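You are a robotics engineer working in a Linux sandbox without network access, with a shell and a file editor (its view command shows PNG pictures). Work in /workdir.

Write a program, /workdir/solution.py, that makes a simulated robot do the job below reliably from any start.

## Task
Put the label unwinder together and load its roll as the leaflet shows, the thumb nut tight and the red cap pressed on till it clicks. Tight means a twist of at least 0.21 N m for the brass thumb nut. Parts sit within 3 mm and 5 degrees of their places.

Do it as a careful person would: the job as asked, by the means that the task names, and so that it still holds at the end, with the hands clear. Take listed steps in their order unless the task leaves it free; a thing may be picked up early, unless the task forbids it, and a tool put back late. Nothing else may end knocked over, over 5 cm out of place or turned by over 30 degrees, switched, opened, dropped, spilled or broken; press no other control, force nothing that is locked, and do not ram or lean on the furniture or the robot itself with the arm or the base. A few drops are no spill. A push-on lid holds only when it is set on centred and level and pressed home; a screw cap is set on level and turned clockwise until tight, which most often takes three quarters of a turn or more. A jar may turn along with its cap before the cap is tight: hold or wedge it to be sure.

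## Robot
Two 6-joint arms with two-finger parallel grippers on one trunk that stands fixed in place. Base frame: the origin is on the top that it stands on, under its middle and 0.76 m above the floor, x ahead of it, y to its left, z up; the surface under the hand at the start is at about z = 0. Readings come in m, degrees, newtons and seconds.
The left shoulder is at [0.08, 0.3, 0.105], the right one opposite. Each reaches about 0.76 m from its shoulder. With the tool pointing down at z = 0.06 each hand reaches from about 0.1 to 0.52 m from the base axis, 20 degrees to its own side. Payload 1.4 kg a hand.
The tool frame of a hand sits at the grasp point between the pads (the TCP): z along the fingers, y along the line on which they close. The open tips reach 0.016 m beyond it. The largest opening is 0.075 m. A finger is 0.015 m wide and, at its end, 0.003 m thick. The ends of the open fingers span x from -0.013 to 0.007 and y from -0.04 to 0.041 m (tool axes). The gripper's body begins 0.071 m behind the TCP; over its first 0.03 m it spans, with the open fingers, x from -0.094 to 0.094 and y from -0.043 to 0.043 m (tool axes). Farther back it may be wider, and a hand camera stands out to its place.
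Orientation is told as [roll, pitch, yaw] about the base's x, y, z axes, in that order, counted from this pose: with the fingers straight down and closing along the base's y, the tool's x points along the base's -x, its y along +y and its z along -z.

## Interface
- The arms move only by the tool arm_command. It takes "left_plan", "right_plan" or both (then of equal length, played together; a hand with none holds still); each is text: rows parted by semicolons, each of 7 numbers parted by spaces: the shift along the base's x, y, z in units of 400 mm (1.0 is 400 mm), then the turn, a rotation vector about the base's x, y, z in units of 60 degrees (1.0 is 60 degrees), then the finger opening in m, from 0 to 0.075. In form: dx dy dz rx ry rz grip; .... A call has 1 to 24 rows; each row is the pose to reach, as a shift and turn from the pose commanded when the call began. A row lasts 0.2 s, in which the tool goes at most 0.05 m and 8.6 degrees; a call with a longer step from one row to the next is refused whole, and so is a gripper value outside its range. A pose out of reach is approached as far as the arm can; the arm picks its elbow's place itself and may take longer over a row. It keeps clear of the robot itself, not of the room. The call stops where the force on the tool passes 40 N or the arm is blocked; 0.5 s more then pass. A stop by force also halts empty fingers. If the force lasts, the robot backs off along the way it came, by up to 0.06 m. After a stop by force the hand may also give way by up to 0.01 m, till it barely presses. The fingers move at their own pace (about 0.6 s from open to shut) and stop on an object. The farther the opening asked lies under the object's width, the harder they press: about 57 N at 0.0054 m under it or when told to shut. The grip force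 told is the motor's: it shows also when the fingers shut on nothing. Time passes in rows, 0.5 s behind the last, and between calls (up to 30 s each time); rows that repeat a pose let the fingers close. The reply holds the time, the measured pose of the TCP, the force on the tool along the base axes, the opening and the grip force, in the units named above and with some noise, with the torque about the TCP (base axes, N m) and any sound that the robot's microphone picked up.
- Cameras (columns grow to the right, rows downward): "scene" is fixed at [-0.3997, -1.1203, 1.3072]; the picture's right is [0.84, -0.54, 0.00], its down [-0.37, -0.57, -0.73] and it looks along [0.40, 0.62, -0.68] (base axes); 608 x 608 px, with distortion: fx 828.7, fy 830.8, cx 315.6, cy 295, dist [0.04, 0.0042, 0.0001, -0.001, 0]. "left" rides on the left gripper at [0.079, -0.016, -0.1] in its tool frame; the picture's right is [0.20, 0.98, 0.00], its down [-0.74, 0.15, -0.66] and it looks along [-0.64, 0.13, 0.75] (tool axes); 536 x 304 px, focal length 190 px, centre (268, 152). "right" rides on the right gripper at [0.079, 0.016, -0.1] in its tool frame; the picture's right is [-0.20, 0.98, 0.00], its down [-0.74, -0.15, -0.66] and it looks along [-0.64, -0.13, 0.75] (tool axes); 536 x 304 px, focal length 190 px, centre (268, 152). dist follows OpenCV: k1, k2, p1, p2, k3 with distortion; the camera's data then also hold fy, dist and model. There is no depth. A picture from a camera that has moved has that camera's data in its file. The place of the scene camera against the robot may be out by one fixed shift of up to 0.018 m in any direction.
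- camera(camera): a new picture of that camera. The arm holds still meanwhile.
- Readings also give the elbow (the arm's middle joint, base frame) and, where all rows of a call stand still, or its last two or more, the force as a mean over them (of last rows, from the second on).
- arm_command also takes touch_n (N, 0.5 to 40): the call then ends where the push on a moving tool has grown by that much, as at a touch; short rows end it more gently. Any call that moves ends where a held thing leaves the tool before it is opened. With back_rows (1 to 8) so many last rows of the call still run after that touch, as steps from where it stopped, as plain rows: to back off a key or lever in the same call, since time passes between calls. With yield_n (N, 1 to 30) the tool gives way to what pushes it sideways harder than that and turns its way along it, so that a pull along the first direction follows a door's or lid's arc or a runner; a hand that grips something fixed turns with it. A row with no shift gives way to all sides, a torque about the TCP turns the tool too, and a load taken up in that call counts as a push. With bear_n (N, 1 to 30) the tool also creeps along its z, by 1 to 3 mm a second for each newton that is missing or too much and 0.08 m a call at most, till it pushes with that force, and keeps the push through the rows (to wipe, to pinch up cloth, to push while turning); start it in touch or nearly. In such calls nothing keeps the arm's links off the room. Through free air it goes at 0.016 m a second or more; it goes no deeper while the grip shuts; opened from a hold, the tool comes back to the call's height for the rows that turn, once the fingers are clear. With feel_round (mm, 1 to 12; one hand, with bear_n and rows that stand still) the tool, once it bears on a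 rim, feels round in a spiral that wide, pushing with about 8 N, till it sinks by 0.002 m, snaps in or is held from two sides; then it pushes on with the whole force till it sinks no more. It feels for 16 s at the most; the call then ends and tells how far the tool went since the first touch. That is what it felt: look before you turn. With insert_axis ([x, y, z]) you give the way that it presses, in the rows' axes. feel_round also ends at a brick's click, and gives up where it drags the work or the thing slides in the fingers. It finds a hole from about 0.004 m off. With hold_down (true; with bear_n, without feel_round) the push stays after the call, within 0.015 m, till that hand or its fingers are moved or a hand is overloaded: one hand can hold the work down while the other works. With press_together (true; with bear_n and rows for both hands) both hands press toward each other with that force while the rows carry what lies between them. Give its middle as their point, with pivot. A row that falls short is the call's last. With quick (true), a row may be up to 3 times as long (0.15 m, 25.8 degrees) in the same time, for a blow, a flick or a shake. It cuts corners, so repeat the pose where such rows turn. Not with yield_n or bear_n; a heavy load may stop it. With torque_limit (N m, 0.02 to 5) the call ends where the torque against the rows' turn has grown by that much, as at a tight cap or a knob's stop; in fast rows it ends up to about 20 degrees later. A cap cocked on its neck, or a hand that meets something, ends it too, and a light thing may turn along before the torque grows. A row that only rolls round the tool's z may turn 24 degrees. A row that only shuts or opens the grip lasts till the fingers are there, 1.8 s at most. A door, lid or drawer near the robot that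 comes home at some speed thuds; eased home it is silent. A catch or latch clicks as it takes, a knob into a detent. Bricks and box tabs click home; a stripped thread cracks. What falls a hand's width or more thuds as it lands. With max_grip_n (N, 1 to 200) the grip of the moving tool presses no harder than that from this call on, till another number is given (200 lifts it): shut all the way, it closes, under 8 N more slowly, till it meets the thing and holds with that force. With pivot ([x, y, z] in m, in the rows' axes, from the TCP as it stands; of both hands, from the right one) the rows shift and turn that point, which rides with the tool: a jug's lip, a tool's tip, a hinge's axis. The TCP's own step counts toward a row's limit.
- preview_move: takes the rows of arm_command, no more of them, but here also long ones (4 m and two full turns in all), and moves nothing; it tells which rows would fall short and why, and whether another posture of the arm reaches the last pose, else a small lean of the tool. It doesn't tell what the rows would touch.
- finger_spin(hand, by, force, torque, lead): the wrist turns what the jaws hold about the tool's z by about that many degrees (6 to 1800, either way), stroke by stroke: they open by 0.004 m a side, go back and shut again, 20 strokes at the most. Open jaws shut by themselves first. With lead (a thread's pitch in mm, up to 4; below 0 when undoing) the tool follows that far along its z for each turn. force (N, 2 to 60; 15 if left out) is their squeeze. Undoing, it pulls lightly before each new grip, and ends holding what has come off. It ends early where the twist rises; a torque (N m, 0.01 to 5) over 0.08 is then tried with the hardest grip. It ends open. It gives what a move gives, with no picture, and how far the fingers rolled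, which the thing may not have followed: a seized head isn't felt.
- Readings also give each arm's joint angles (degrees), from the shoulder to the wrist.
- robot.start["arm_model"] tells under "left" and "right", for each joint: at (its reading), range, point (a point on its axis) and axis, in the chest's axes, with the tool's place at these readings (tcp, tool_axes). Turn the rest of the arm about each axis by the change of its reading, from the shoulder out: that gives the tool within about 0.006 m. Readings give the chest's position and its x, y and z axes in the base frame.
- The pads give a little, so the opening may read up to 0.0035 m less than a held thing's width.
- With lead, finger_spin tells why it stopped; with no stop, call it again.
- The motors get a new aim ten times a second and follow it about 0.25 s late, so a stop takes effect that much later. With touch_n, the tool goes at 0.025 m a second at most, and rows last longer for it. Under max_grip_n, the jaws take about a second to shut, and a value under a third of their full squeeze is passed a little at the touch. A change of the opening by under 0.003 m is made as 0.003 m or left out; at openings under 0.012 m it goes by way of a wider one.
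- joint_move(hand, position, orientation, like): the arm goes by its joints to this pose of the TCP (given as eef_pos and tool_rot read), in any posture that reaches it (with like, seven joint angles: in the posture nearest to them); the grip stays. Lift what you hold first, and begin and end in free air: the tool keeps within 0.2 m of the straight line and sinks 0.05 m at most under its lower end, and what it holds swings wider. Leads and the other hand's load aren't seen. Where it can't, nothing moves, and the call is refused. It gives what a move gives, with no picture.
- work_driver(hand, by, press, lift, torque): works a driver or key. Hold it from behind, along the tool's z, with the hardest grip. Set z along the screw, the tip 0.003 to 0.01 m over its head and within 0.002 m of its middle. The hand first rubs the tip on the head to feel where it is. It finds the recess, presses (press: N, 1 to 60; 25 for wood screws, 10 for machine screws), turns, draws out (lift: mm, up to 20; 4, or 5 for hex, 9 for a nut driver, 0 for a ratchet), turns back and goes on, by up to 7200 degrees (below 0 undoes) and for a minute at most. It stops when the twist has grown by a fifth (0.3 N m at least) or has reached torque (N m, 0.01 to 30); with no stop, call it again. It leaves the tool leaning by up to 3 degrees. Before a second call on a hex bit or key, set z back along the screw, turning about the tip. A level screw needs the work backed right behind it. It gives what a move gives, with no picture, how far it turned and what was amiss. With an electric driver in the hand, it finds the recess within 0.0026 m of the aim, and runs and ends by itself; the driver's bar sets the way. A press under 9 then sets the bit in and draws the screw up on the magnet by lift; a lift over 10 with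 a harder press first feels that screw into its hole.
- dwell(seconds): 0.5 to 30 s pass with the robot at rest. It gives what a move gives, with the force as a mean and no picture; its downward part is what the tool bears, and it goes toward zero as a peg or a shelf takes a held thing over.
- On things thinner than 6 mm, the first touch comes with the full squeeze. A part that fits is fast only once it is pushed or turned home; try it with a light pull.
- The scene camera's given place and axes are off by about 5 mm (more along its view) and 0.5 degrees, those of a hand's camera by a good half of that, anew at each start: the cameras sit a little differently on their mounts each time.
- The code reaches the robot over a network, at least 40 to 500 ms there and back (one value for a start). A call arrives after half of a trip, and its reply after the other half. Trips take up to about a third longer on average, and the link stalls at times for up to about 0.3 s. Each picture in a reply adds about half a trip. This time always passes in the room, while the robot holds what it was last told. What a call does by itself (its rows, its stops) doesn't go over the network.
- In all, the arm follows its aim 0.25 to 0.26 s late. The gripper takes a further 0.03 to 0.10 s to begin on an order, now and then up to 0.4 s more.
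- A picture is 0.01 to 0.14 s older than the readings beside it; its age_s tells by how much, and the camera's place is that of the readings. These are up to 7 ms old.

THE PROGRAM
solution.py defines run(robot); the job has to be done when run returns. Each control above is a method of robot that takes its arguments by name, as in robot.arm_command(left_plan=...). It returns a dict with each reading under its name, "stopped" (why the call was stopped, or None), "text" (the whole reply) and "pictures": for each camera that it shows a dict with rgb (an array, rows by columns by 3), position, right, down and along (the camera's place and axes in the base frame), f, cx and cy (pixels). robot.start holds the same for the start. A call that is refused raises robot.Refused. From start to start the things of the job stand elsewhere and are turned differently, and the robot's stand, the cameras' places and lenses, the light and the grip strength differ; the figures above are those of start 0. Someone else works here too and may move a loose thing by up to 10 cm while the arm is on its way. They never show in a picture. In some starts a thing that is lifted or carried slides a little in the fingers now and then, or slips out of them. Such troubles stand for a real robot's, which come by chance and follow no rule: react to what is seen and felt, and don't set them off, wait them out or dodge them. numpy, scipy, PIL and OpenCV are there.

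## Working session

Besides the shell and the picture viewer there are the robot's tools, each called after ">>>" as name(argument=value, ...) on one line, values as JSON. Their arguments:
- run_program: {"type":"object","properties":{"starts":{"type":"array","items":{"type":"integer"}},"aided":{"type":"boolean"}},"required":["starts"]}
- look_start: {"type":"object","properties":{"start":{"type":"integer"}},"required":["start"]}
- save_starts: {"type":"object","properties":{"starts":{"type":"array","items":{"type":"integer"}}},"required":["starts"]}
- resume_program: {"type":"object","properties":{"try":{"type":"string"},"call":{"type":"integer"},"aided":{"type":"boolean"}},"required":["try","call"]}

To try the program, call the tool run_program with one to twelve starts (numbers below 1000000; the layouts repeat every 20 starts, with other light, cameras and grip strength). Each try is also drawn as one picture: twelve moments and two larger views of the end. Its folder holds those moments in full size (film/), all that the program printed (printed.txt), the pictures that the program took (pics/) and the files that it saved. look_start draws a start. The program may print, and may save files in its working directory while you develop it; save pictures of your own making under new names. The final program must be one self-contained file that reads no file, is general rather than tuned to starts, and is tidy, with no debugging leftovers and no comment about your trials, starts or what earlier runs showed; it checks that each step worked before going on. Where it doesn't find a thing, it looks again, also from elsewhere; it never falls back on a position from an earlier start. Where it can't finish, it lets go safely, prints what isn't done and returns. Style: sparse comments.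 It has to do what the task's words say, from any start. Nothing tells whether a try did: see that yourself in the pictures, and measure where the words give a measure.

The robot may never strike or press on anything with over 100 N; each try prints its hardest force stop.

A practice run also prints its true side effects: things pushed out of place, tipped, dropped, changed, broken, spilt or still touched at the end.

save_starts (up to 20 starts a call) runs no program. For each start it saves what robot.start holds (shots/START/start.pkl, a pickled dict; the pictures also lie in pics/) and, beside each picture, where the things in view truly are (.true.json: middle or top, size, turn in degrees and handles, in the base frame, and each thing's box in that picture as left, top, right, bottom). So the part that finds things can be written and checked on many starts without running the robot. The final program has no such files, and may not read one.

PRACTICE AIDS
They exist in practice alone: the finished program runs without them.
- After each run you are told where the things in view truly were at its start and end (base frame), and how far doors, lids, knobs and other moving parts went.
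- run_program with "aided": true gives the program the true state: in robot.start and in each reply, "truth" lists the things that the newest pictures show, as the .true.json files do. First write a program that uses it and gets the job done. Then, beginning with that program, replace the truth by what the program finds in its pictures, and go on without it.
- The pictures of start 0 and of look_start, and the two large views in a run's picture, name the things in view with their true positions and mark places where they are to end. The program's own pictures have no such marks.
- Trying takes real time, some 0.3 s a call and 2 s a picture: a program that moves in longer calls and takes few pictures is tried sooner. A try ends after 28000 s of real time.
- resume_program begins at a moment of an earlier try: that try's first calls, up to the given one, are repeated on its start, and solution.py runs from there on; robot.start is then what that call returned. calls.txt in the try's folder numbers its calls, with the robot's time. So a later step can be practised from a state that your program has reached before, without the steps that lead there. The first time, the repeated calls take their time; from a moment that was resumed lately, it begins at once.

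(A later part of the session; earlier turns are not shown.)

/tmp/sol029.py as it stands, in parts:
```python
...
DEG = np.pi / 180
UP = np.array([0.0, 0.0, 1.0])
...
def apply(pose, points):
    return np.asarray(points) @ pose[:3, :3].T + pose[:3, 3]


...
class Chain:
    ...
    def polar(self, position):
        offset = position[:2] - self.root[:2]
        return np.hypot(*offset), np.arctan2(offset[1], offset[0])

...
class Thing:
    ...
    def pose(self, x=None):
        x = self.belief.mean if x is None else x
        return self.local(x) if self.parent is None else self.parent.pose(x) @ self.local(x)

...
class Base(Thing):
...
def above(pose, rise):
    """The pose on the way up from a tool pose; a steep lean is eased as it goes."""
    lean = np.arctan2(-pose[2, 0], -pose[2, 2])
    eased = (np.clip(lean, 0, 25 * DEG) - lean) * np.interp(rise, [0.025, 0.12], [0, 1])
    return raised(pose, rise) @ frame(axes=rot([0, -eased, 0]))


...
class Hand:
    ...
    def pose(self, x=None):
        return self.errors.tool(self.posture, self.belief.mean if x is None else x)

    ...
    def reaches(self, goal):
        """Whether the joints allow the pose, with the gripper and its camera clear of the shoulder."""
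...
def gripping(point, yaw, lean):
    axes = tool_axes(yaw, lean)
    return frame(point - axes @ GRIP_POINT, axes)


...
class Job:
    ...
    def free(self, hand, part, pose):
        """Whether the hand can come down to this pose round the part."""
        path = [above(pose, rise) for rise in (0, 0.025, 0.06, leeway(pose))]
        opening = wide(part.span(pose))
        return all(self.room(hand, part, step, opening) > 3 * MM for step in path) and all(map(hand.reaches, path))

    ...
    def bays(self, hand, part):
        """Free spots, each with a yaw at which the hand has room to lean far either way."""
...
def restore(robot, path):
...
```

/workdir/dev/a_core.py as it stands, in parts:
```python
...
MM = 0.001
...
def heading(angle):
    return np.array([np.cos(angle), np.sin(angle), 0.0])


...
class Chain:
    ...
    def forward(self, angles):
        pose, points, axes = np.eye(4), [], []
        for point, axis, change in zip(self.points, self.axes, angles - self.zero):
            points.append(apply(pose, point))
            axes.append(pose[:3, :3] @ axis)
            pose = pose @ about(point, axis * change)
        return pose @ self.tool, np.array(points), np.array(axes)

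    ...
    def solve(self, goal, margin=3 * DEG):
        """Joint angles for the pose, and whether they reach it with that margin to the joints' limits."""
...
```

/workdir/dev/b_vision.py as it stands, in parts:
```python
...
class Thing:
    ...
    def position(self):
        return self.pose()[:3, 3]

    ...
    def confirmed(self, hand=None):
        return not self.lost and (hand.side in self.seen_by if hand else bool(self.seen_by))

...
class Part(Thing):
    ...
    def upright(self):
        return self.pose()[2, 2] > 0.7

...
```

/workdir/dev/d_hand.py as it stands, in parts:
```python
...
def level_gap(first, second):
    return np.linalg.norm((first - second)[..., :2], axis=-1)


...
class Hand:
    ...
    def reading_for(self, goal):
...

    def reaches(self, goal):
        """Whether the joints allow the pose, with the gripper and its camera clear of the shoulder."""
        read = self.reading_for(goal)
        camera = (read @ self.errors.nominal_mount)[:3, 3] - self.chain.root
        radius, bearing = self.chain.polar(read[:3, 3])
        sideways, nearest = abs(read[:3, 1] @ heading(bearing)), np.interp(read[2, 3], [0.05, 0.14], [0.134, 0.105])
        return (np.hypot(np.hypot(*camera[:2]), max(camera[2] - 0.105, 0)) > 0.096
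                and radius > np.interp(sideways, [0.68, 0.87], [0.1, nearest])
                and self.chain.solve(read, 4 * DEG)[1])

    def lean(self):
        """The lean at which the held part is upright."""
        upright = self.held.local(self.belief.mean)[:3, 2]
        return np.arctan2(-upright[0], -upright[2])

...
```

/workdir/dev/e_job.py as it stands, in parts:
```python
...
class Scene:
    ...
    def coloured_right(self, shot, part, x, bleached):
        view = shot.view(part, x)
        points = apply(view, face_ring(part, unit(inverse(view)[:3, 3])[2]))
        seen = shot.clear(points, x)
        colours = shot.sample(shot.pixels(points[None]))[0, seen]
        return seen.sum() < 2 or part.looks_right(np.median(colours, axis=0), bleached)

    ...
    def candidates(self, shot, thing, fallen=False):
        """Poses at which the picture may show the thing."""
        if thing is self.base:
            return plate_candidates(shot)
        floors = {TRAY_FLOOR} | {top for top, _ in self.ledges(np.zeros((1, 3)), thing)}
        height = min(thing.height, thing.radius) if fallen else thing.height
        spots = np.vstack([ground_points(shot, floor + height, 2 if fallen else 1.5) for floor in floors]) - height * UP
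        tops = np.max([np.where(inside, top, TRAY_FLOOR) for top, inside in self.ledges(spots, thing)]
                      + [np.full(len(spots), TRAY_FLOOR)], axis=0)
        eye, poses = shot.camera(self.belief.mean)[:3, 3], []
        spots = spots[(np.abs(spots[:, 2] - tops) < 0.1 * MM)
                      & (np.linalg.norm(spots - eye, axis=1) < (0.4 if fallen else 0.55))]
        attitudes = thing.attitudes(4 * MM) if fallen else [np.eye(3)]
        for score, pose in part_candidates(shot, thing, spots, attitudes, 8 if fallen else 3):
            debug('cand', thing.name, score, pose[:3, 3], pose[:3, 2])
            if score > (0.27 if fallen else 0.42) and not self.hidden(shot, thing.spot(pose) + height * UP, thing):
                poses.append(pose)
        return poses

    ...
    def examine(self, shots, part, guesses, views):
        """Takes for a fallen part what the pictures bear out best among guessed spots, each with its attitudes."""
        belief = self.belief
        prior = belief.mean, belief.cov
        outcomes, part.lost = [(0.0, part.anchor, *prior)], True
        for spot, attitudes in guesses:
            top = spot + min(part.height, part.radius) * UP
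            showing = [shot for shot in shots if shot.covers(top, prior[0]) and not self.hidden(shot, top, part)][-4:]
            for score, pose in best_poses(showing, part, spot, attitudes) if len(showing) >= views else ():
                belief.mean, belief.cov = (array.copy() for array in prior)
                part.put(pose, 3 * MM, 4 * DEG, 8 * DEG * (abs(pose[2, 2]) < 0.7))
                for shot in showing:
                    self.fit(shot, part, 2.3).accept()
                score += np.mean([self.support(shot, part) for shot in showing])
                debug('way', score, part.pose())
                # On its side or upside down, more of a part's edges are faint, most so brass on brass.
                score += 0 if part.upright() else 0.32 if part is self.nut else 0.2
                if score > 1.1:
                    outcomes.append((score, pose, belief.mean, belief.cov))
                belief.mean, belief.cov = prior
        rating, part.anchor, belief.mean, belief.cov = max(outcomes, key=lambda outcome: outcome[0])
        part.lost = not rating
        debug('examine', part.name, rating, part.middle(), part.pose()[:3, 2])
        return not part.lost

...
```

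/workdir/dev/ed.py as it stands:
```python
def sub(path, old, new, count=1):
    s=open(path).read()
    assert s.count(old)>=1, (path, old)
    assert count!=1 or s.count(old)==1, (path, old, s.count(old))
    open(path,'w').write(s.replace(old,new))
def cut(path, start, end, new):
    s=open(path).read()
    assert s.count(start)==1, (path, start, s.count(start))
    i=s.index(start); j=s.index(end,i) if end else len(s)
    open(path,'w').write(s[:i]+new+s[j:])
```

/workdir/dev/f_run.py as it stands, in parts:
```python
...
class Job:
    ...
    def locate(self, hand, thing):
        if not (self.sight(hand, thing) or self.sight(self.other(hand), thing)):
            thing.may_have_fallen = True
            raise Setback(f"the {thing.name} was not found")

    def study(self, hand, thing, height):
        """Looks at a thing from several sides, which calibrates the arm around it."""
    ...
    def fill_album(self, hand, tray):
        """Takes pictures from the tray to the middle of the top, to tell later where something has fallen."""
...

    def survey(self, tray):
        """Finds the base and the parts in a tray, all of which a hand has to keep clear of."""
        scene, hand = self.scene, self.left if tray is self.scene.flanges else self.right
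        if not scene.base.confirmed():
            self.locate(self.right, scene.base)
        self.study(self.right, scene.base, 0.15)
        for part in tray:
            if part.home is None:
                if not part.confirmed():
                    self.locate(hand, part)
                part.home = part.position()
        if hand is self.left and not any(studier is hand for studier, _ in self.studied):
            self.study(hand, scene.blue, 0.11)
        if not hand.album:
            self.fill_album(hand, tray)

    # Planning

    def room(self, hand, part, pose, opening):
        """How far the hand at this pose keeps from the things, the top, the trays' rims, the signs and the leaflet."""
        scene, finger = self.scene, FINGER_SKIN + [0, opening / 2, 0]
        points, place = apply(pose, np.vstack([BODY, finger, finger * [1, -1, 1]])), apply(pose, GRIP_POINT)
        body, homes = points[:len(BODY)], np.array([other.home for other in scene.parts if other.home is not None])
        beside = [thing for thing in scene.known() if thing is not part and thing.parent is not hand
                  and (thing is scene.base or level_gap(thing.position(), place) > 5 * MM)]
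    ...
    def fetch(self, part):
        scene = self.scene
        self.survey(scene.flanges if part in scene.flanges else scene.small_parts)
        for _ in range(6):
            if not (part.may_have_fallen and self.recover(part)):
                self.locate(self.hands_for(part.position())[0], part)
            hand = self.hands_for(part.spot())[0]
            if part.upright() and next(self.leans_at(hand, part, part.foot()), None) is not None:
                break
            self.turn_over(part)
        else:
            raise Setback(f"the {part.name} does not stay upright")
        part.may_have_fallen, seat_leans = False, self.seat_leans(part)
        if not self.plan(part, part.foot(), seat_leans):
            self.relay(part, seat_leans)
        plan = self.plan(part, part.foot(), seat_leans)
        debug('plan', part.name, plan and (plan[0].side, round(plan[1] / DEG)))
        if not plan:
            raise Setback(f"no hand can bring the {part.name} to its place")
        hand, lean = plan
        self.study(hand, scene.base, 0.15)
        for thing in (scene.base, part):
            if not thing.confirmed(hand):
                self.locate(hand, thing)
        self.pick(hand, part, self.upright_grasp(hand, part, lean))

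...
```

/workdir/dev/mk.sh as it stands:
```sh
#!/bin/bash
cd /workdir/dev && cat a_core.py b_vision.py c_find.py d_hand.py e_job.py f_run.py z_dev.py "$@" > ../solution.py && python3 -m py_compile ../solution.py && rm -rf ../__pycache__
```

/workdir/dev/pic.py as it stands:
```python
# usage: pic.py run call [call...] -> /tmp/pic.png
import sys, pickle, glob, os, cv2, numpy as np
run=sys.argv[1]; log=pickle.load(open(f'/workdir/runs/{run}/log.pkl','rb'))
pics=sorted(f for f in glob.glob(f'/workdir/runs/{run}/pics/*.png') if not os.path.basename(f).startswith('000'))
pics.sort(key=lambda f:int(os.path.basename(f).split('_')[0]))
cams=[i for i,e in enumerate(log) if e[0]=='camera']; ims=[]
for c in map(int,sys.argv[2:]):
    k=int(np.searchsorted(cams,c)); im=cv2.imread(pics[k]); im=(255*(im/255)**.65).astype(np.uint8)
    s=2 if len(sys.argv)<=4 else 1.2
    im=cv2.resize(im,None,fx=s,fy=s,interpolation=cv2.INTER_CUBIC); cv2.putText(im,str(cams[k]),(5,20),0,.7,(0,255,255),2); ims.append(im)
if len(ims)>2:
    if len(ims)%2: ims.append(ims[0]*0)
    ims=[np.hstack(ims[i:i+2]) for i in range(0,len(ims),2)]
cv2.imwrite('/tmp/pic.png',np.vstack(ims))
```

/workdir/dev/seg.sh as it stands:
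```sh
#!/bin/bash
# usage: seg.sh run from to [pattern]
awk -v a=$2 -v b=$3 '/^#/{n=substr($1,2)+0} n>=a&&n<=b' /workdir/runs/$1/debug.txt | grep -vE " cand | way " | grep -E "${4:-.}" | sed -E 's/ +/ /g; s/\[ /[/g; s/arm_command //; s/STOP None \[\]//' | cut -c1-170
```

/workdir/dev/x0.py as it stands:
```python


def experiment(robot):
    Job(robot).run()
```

```bash
cd /workdir/dev && ./seg.sh 029_start3 181 215 | cut -c1-150 | grep -v "track base" | tail -25; awk '/^#/{n=substr($1,2)+0} n>=196&&n<=201' ../runs/029_start3/debug.txt | grep -E "cand|way" | cut -c1-140; python3 pic.py 029_start3 201
```

```text
#185 track red cap OK sup 0.84 sh 1.00 su 2.0 re 2.5 [368.6 -567.5 4.8] true [0.373, -0.577, 0.012] 0
#192 track brake collar OK sup 0.81 sh 1.00 su 0.6 re 3.6 [373.9 -504.8 4. ] true [0.378, -0.514, 0.01] 0
#192 track label roll OK sup 0.91 sh 0.89 su 0.9 re 2.5 [464.4 -498.3 4. ] true [0.468, -0.509, 0.025] 0
#192 track red cap OK sup 0.80 sh 1.00 su 1.3 re 2.5 [368.7 -567.5 4.8] true [0.373, -0.577, 0.012] 0
#192 grasp miss (tool) [0.1 -1.1 1.3] [0. 0.3 0.2] F [2. -2.1 -0.5]
#193 {'max_grip_n': 30} t 401.5 F [-0.3, 0.1, 1.1] M [0.0, -0.05, 0.0] op 0.017 28.9 
#194 track red cap OK sup 0.84 sh 0.93 su 0.6 re 0.0 [368. -568.6 4. ] true [0.372, -0.578, 0.012] 0 inhand [-2. 0. 16.] [-0. 0.]
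#194 held red cap [-2. 0. 16.] dx [-0.1 0. -0.9] [-0. 0. 0.] op 0.017 28.9 F [-0.3 0.1 1.1]
#196 track red cap OK sup 0.84 sh 1.00 su 0.9 re 0.0 [368.1 -568.5 60.7] true [0.372, -0.578, 0.069] 0 inhand [-2.4 -0. 16.5] [0.2 0.1]
#196 held red cap [-2.4 -0. 16.5] dx [0.3 -0. -1.3] [0.2 0.1 -0. ] op 0.017 29.1 F [-3. 2.4 -1.6]
#198 {} t 409.5 F [-0.8, -0.5, -0.6] M [0.0, 0.02, 0.01] op 0.0746 0.0 STOP None ['heard: thud']
Setback: TEST DROP red cap.
#201 track brake collar OK sup 0.98 sh 1.00 su 3.7 re 2.5 [373.9 -504.8 3.9] true [0.377, -0.516, 0.01] 0
#201 track thumb nut OK sup 0.90 sh 0.67 su 1.5 re 2.5 [409. -581.2 3.8] true [0.411, -0.592, 0.012] 0
#201 examine red cap 1.12 [414.7 -611.3 9.8] [-0.08 0.68 -0.73] true ([0.464, -0.38, 0.012], 90)
#204 track brake collar OK sup 0.98 sh 1.00 su 1.1 re 2.7 [374.2 -504.8 3.9] true [0.377, -0.516, 0.01] 0
#204 track thumb nut OK sup 0.83 sh 0.71 su 1.2 re 2.5 [409.3 -581.2 3.8] true [0.411, -0.592, 0.012] 0
#206 track label roll OK sup 0.97 sh 0.46 su 1.4 re 5.9 [464.7 -498.2 4. ] true [0.467, -0.51, 0.025] 0
#206 track thumb nut OK sup 0.93 sh 0.77 su 2.0 re 2.5 [409.3 -581.2 3.8] true [0.411, -0.592, 0.012] 0
#208 track brake collar OK sup 0.86 sh 0.64 su 1.6 re 3.9 [374.2 -504.8 3.8] true [0.377, -0.516, 0.01] 0
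#208 track thumb nut OK sup 0.87 sh 0.76 su 1.0 re 2.5 [409.3 -581.2 3.8] true [0.411, -0.592, 0.012] 0
#210 track label roll OK sup 0.95 sh 0.50 su 1.2 re 5.3 [464.7 -498.2 4. ] true [0.467, -0.51, 0.025] 0
#210 track thumb nut OK sup 0.93 sh 0.77 su 3.4 re 2.5 [409.3 -581.2 3.8] true [0.411, -0.592, 0.012] 0
#210 examine red cap 0.00 [414.6 -611.3 9.7] [-0.08 0.68 -0.73] true ([0.464, -0.38, 0.012], 90)
#213 examine red cap 0.00 [414.6 -611.3 9.7] [-0.08 0.68 -0.73] true ([0.464, -0.38, 0.012], 90)
#201 cand red cap 0.38 [ 0.371 -0.502  0.02 ] [-0.168 -0.687 -0.707]
#201 cand red cap 0.33 [ 0.413 -0.612  0.02 ] [-0.084  0.702 -0.707]
#201 cand red cap 0.32 [ 0.327 -0.617  0.013] [-1.    -0.014  0.   ]
#201 cand red cap 0.32 [ 0.461 -0.52   0.013] [-0.814 -0.581  0.   ]
#201 cand red cap 0.32 [ 0.324 -0.593  0.013] [-1.   -0.01  0.  ]
#201 cand red cap 0.31 [ 0.368 -0.502  0.02 ] [-0.549  0.446 -0.707]
#201 cand red cap 0.3 [ 0.322 -0.583  0.013] [-1.    -0.005  0.   ]
#201 cand red cap 0.29 [ 0.437 -0.572  0.013] [-0.908 -0.419  0.   ]
#201 way 0.92 [ 415.3 -616.8   15.6] [-0.08  0.68 -0.73]
```

View /tmp/pic.png

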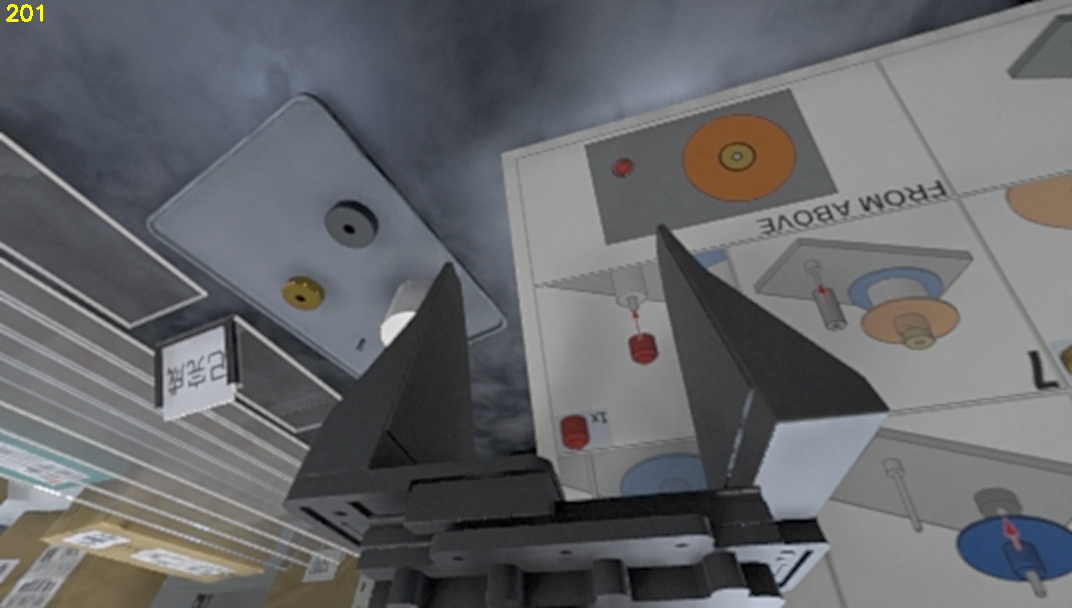

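```bash
cd /workdir/dev && ./seg.sh 029_start9 74 86 | grep -v track | cut -c1-150; cat mkstate.py t34.py; python3 pic.py 029_start9 68 80
```

```text
#76 examine guide roller 1.61 [359.9 -345.7 11.1] [-0.85 0.53 -0.01] true ([0.368, -0.344, 0.011], 90)
#78 spots 8 [0.24 -0.392 0. ] 0.01
#80 spots 7 [0.2 -0.4 0. ] 0.01
#82 spots 108 [0.28 -0.04 0. ] 0.02
Setback: the guide roller cannot be turned upright.
#85 examine guide roller 1.67 [360.1 -346.1 9.3] [0.84 -0.54 0. ] true ([0.368, -0.344, 0.011], 90)
# replays 025 runs with their build and saves the job with the shots of a recover call
import sys, os, pickle, cv2, glob
run,first,last=sys.argv[1],int(sys.argv[2]),0
log=pickle.load(open(f'/workdir/runs/{run}/log.pkl','rb'))
pics=sorted((f for f in glob.glob(f'/workdir/runs/{run}/pics/*.png') if not os.path.basename(f).startswith('000')),key=lambda f:int(os.path.basename(f).split('_')[0]))
os.makedirs('/tmp/rp'+run,exist_ok=True); os.chdir('/tmp/rp'+run); folder=run
class Done(BaseException): pass
class Fake:
    start=log[0][2]; n=0; p=0
    class Refused(Exception): pass
    def __getattr__(s,name):
        def call(**k):
            s.n+=1
            if s.n>first or log[s.n][0]!=name: print('stop at',s.n,name); raise Done
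            o=log[s.n][2]
            if name=='camera':
                o['pictures'][k['camera']]['rgb']=cv2.imread(pics[s.p])[:,:,::-1]; s.p+=1
            return o
        return call
exec(open(''+sys.argv[3]+'').read())
DEV['draw']=False
jobs=[]; init=Job.__init__
def i2(s,r): init(s,r); jobs.append(s)
Job.__init__=i2
try: experiment(Logged(Fake()))
except Done: pass
builtins.print(DEV['n'])
pickle.dump((DEV['n'],flatten(jobs[0])),open(f'/workdir/runs/{folder}/state_{first}.pkl','wb'))
# Monte Carlo: a lying roller somewhere between its home and the post, with the stack on the spindle
import sys, os, pickle, glob
os.makedirs('/tmp/rp',exist_ok=True); os.chdir('/tmp/rp')
exec(open('/workdir/solution.py').read())
res=[]
def debug(k,*a):
    if k=='turn': res.append('%s%.0f/%.0f'%(a[0][0],a[1],a[2]))
class Stop(Exception): pass
def stop(*a): raise Stop
busyness=lambda s,spots,r: np.zeros(len(spots))
files=sorted(glob.glob('/workdir/runs/020_*/state_thumb.pkl'))[int(sys.argv[1])::2]
for f in files:
    rng=np.random.default_rng(1); job=restore(None,f); sc=job.scene; part=sc.roller; R=job.right; t0=time.time(); res.clear()
    for p in sc.parts: p.__dict__.setdefault('may_have_fallen',False)
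    job.travel=lambda *a: None; job.pick=stop
    for h in (job.right,job.left): h.shoot=lambda: None
    (r0,b0),(r1,b1)=R.chain.polar(part.home),R.chain.polar(sc.base.at(POST,0))
    for i in range(8):
        while True:
            s=[0,0,0,.3,.5,.7,.9,1][i]; r=np.interp(s,[0,.25,.75,1],[r0,min(r0,.27),min(r0,.27),r1])
            spot=R.chain.root+r*heading(b0+(b1-b0)*np.interp(s,[.2,.8],[0,1]))+np.r_[rng.normal(0,.035,2),0]
            spot[2]=PLATE_TOP if sc.base.distance(spot)==0 else .004*(s==0)
            if level_gap(spot,sc.base.at(SPINDLE,0))>.065 and level_gap(spot,sc.base.at(POST,0))>.025 and not 0<sc.base.distance(spot)<.015: break
        part.put(part.resting(spot,rot(UP*rng.uniform(0,6.3))@rot([0,np.pi/2,0])),MM)
        try: job.turn_over(part)
        except Stop: pass
        except Setback:
            res.append('NONE(s%.1f r%.2f x%.2f sp%.0f po%.0f sw%.0f bays%d)'%(s,R.chain.polar(spot)[0],spot[0],level_gap(spot,sc.base.at(SPINDLE,0))*1e3,level_gap(spot,sc.base.at(POST,0))*1e3,((np.arctan2(*part.pose()[1::-1,2])-R.chain.polar(spot)[1])/DEG+90)%180-90,len(list(islice(job.bays(R,part),6)))))
    builtins.print(f.split('/')[-2][4:],'%.0fs'%(time.time()-t0),*res,flush=True)
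```

View /tmp/pic.png

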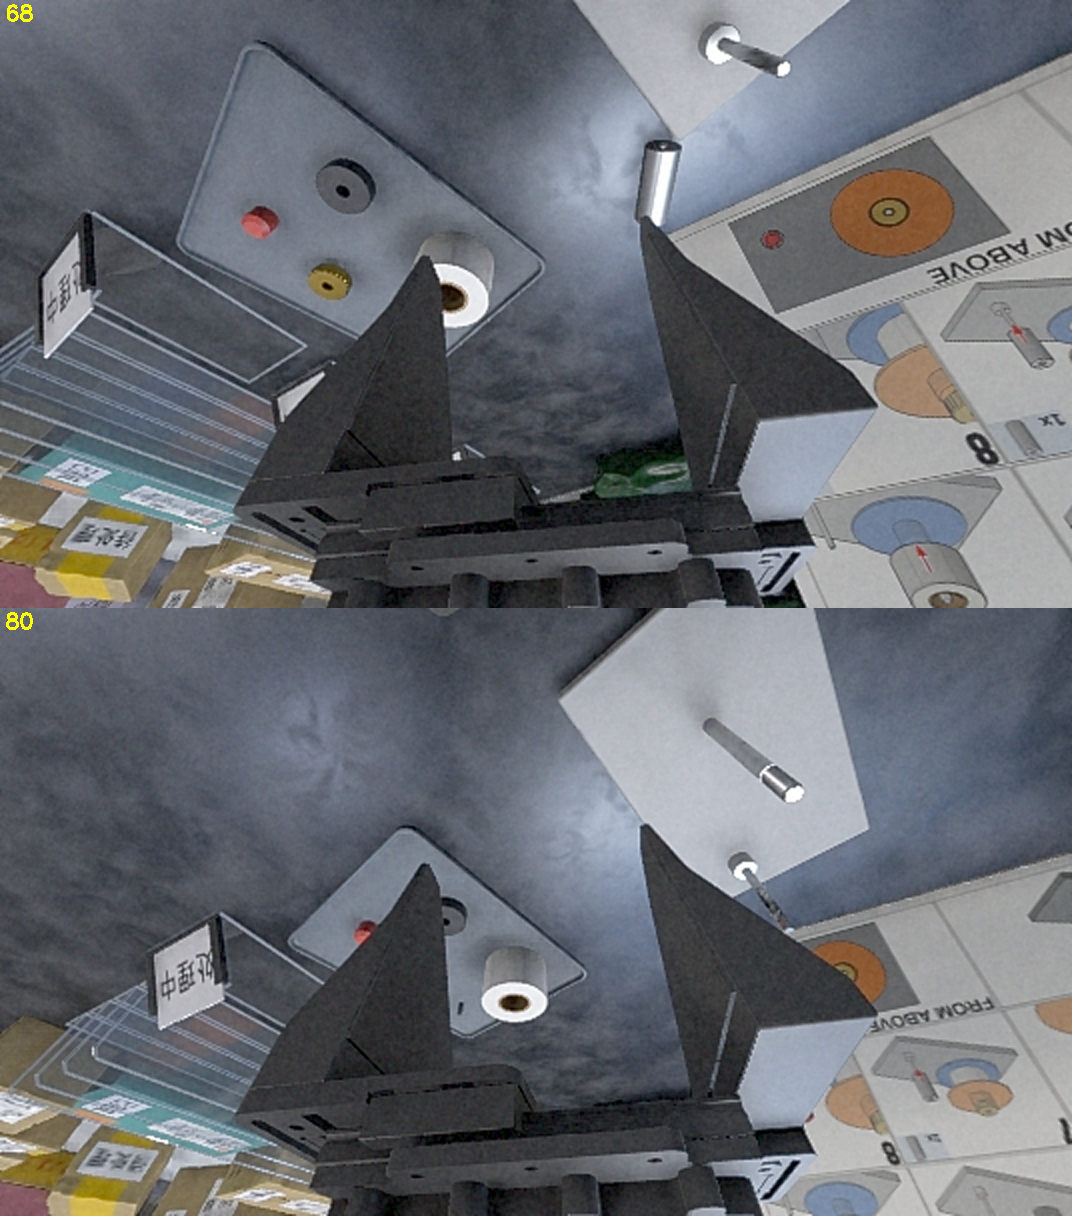

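```bash
cd /workdir/dev && timeout 500 python3 mkstate.py 029_start9 77 /tmp/sol029.py; cat > t39.py <<'E'
import sys, os, pickle, glob
os.makedirs('/tmp/rp',exist_ok=True); os.chdir('/tmp/rp')
exec(open('/workdir/solution.py').read())
P=builtins.print
job=restore(None,'/workdir/runs/029_start9/state_77.pkl'); sc=job.scene; part=sc.roller; R=job.right
job.travel=lambda *a: None; R.shoot=lambda: None
busyness=lambda s,spots,r: np.zeros(len(spots))
P(sc.base.pose().round(3), apply(sc.base.pose(),Base.corners).round(3))
P([(s.round(2),round((y-R.chain.polar(s)[1])/DEG)) for s,y in islice(job.bays(R,part),20)])
for x in np.arange(.14,.34,.03):
    line=''
    for y in np.arange(-.2,.06,.03):
        spot=np.array([x,y,0]); r,b=R.chain.polar(spot); s=''
        for sw in (60,-60,75,-75,90,-90):
            ps=[gripping(spot+.012*UP,b+sw*DEG,l*DEG) for l in(-30,48)]
            s+='+' if all(job.free(R,part,p) for p in ps) else 'r' if not all(R.reaches(above(p,h)) for p in ps for h in (0,.025,.06,.12)) else 'o'
        line+=' %s(%.2f)'%(s,r)
    P('%.2f'%x,line)
E
python3 t39.py
```

```text
77
[[ 0.982 -0.187  0.     0.231]
 [ 0.187  0.982  0.    -0.283]
 [ 0.     0.     1.     0.   ]
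 [ 0.     0.     0.     1.   ]] [[ 0.144 -0.361  0.014]
 [ 0.341 -0.324  0.014]
 [ 0.318 -0.206  0.014]
 [ 0.122 -0.243  0.014]]
[]
0.14  rrrrrr(0.13) oorrrr(0.15) ooorrr(0.18) oooorr(0.21) oooorr(0.23) oooorr(0.26) oooorr(0.29) ooooor(0.32) orooor(0.35)
0.17  oorrrr(0.15) oorrrr(0.17) oooorr(0.19) oooorr(0.22) oooorr(0.25) oooorr(0.27) oooorr(0.30) ooooor(0.33) rroorr(0.36)
0.20  ooorrr(0.17) oooorr(0.19) oooorr(0.21) oooorr(0.24) oooorr(0.26) oooorr(0.29) oooorr(0.31) ooooor(0.34) rroorr(0.37)
0.23  oooorr(0.20) oooorr(0.21) oooorr(0.23) oooorr(0.26) oooorr(0.28) oooorr(0.30) ooooor(0.33) rroorr(0.35) rrrrrr(0.38)
0.26  oooorr(0.22) oooorr(0.24) oooorr(0.26) oooorr(0.28) oooorr(0.30) ooooor(0.32) ooooor(0.34) rroorr(0.37) rrrrrr(0.39)
0.29  oooorr(0.25) oooorr(0.26) oooorr(0.28) oooorr(0.30) ooooor(0.32) ooooor(0.34) rroorr(0.36) rrrrrr(0.39) rrrrrr(0.41)
0.32  oooorr(0.28) oooorr(0.29) ooooor(0.31) ooooor(0.32) ooooor(0.34) rroorr(0.36) rrrrrr(0.38) rrrrrr(0.40) rrrrrr(0.43)
```

```bash
cd /workdir/dev && cat ed.py t36.py caselib.py | head -60; ls cases | wc -l
```

```text
def sub(path, old, new, count=1):
    s=open(path).read()
    assert s.count(old)>=1, (path, old)
    assert count!=1 or s.count(old)==1, (path, old, s.count(old))
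    open(path,'w').write(s.replace(old,new))
def cut(path, start, end, new):
    s=open(path).read()
    assert s.count(start)==1, (path, start, s.count(start))
    i=s.index(start); j=s.index(end,i) if end else len(s)
    open(path,'w').write(s[:i]+new+s[j:])
exec(open('/workdir/dev/caselib.py').read())
for f in sorted(glob.glob('/workdir/dev/cases/*%s.pkl'%sys.argv[2]))[int(sys.argv[1])::2]:
    n=os.path.basename(f)[:-4]; job,shots,part,spot,t=load(n); best={}
    def debug(k,*a):
        if k=='way':
            c=int(round(np.degrees(np.arccos(np.clip(a[1][2,2],-1,1)))/45)*45); best[c]=max(best.get(c,0),a[0])
    ok=job.scene.examine(shots,part,[(spot,part.attitudes(2.5*MM)+[rot(heading(angle) * min(20 * DEG, 8 * MM / part.radius)) for angle in np.arange(6) * np.pi / 3])],views=2)
    builtins.print(n,len(shots),'true',t and t['tilt'],'->',ok and round(np.degrees(np.arccos(part.pose()[2,2]))),' '.join('%d:%.2f'%kv for kv in sorted(best.items())),flush=True)
import sys, os, pickle, glob
os.makedirs('/tmp/rp',exist_ok=True); os.chdir('/tmp/rp')
exec(open('/workdir/solution.py').read())
DEV['draw']=False; Shot.of_interest=1.0
def load(name):
    f,pname,spot,t=pickle.load(open(f'/workdir/dev/cases/{name}.pkl','rb')); job,shots=unflatten(f,None,{})
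    for old, new in zip(job.scene.parts, Scene(Belief()).parts):
        old.__dict__.update({k: v for k, v in new.__dict__.items() if k not in ('belief', 'index', 'parent', 'anchor', 'lost', 'only_seen_from', 'home', 'seen_by', 'taken_from', 'may_have_fallen')})
    return job,shots,next(p for p in job.scene.parts if p.name==pname),spot,t
def crop(sc,shot,part,k=8,h=20):
    x=sc.belief.mean; tr=Trace(shot,part,sc.known(),x,1.5); c=shot.pixels(apply(shot.view(part,x),part.centre)).astype(int)
    im=np.pad(shot.rgb,((h,h),(h,h),(0,0)))[c[1]:c[1]+2*h,c[0]:c[0]+2*h,::-1]; im=cv2.resize((255*(im/255)**.65).astype(np.uint8),None,fx=k,fy=k,interpolation=cv2.INTER_CUBIC)
    for p,e,st in zip(shot.pixels(apply(shot.view(part,x),tr.points)),tr.misses(x),tr.strength):
        cv2.circle(im,tuple(int(v) for v in (p-c+h)*k),1,(0,255,0) if abs(e)<.9 and st>2 else (0,0,255),-1)
    return im
30
```

```bash
cd /workdir/dev && mkdir -p old/v10 && cp a_core.py b_vision.py c_find.py d_hand.py e_job.py f_run.py z_dev.py old/v10/ && python3 - <<'E'
from ed import *
cut('d_hand.py','    def reaches(self, goal):','    def lean(self):','''    def reaches(self, goal):
        """Whether the joints allow the pose, clear of the shoulder and of the mast between the arms."""
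        read = self.reading_for(goal)
        angles, solved = self.chain.solve(read, 4 * DEG)
        joints = self.chain.forward(angles)[1]
        forearm = np.vstack([np.linspace(*joints[2:4], 10), joints[4:]])
        camera = (read @ self.errors.nominal_mount)[:3, 3] - self.chain.root
        radius, bearing = self.chain.polar(read[:3, 3])
        sideways, nearest = abs(read[:3, 1] @ heading(bearing)), np.interp(read[2, 3], [0.05, 0.14], [0.134, 0.105])
        return (solved and level_gap(forearm, 0).min() > 0.09
                and np.hypot(np.hypot(*camera[:2]), max(camera[2] - 0.105, 0)) > 0.096
                and radius > np.interp(sideways, [0.68, 0.87], [0.1, nearest]))

''')
sub('e_job.py','''                if score > 1.1:
''','''                if score > 1.1 and any(self.coloured_right(shot, part, belief.mean, part.upright()) for shot in showing):
''')
sub('e_job.py','''        spots = spots[(np.abs(spots[:, 2] - tops) < 0.1 * MM)
''','''        spots = spots[(np.abs(spots[:, 2] - tops) < 0.1 * MM) & (spots[:, 0] > 0.05)
''')
cut('f_run.py','    def survey(self, tray):','    # Planning','''    def survey(self):
        """Finds the base and all the parts."""
        scene = self.scene
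        if not scene.base.confirmed():
            self.locate(self.right, scene.base)
        self.study(self.right, scene.base, 0.15)
        for hand, tray in ((self.left, scene.flanges), (self.right, scene.small_parts)):
            for part in tray:
                if part.home is None:
                    if not part.confirmed():
                        self.locate(hand, part)
                    part.home = part.position()
            if hand is self.left:
                self.study(hand, scene.blue, 0.11)
            if not hand.album:
                self.fill_album(hand, tray)

''')
sub('f_run.py','''        self.survey(scene.flanges if part in scene.flanges else scene.small_parts)
''','''        self.survey()
''')
E
grep -n "survey" x1[0-3].py; ./mk.sh x0.py; nproc; (python3 t36.py 0 '' > /tmp/a0 2>&1 & python3 t36.py 1 '' > /tmp/a1 2>&1; wait; sort /tmp/a0 /tmp/a1 | cut -c1-110)
```

```text
x10.py:37:    job.park(R); job.park(job.left); job.survey(sc.small_parts)
x11.py:5:    job.park(R); job.park(job.left); job.survey(sc.small_parts)
2
025_start11_101_roller 4 true 180 -> 0 0:1.61 45:0.49 90:0.45
025_start11_172_cap 4 true 90 -> 87 0:1.26 45:1.10 90:1.34 135:0.98 180:0.94
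025_start11_186_cap 4 true 90 -> 90 0:1.19 45:1.02 90:1.34 135:0.94 180:0.87
025_start11_201_cap 4 true 90 -> 90 0:1.20 45:1.05 90:1.44 135:1.03 180:0.87
025_start11_216_cap 4 true 90 -> 90 0:1.24 45:1.02 90:1.42 135:0.96 180:0.88
025_start11_230_cap 4 true 90 -> 90 0:1.19 45:1.01 90:1.41 135:1.00 180:0.88
025_start11_291_nut 4 true 180 -> False 0:0.04 90:0.07 180:0.03
025_start11_316_nut 4 true 180 -> 179 0:1.28 90:0.79 180:1.46
025_start11_357_nut 4 true 90 -> 91 0:0.74 45:0.69 90:1.16 180:0.67
025_start11_396_nut 4 true 0 -> 0 0:1.67 90:0.71 180:1.20
025_start11_61_roller 4 true 90 -> 89 0:0.48 45:0.60 90:1.44
025_start7_118_roller 4 true 180 -> 0 0:1.64 45:0.71 90:0.48
025_start7_188_cap 4 true 0 -> False 0:0.15 90:0.17 135:0.21 180:0.13
025_start7_203_cap 4 true 0 -> 0 0:1.68 90:1.06 135:0.83 180:1.21
025_start7_232_cap 4 true 0 -> 0 0:1.53 90:1.00 135:0.65 180:1.18
025_start7_262_cap 4 true 0 -> 1 0:1.60 90:1.01 135:0.76 180:1.21
025_start7_330_nut 4 true 49 -> False 0:0.23 45:0.22 90:0.35 180:0.23
025_start7_344_nut 4 true 49 -> 178 0:1.22 90:0.77 180:1.35
025_start7_389_nut 4 true 90 -> 90 0:0.71 45:0.56 90:1.27 180:0.61
025_start7_426_nut 4 true 12 -> 178 0:1.27 45:1.31 90:0.70 180:1.28
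025_start7_451_nut 3 true 12 -> 176 0:1.36 90:0.74 180:1.19
025_start7_490_nut 4 true 180 -> 179 0:1.36 90:0.72 180:1.37
025_start7_528_nut 4 true 90 -> 90 0:0.61 45:0.62 90:1.27 180:0.56
025_start7_568_nut 4 true 0 -> 1 0:1.65 90:0.66 180:1.14
025_start7_78_roller 4 true 90 -> 90 0:0.45 45:0.50 90:1.45
028_start59_262_nut 4 true None -> 179 0:1.29 45:1.13 90:0.73 180:1.22
028_start59_291_nut 4 true None -> 177 0:1.31 90:0.76 180:1.17
028_start59_318_nut 4 true None -> 177 0:1.28 45:1.19 90:0.74 180:1.27
028_start59_340_nut 4 true None -> 178 0:1.32 45:1.12 90:0.73 180:1.32
028_start59_367_nut 4 true None -> 179 0:1.39 90:0.76 180:1.22
```

```bash
cd /workdir/dev && ./mk.sh x0.py && cp ../solution.py /tmp/sol030.py
```

```text
(no output)
```

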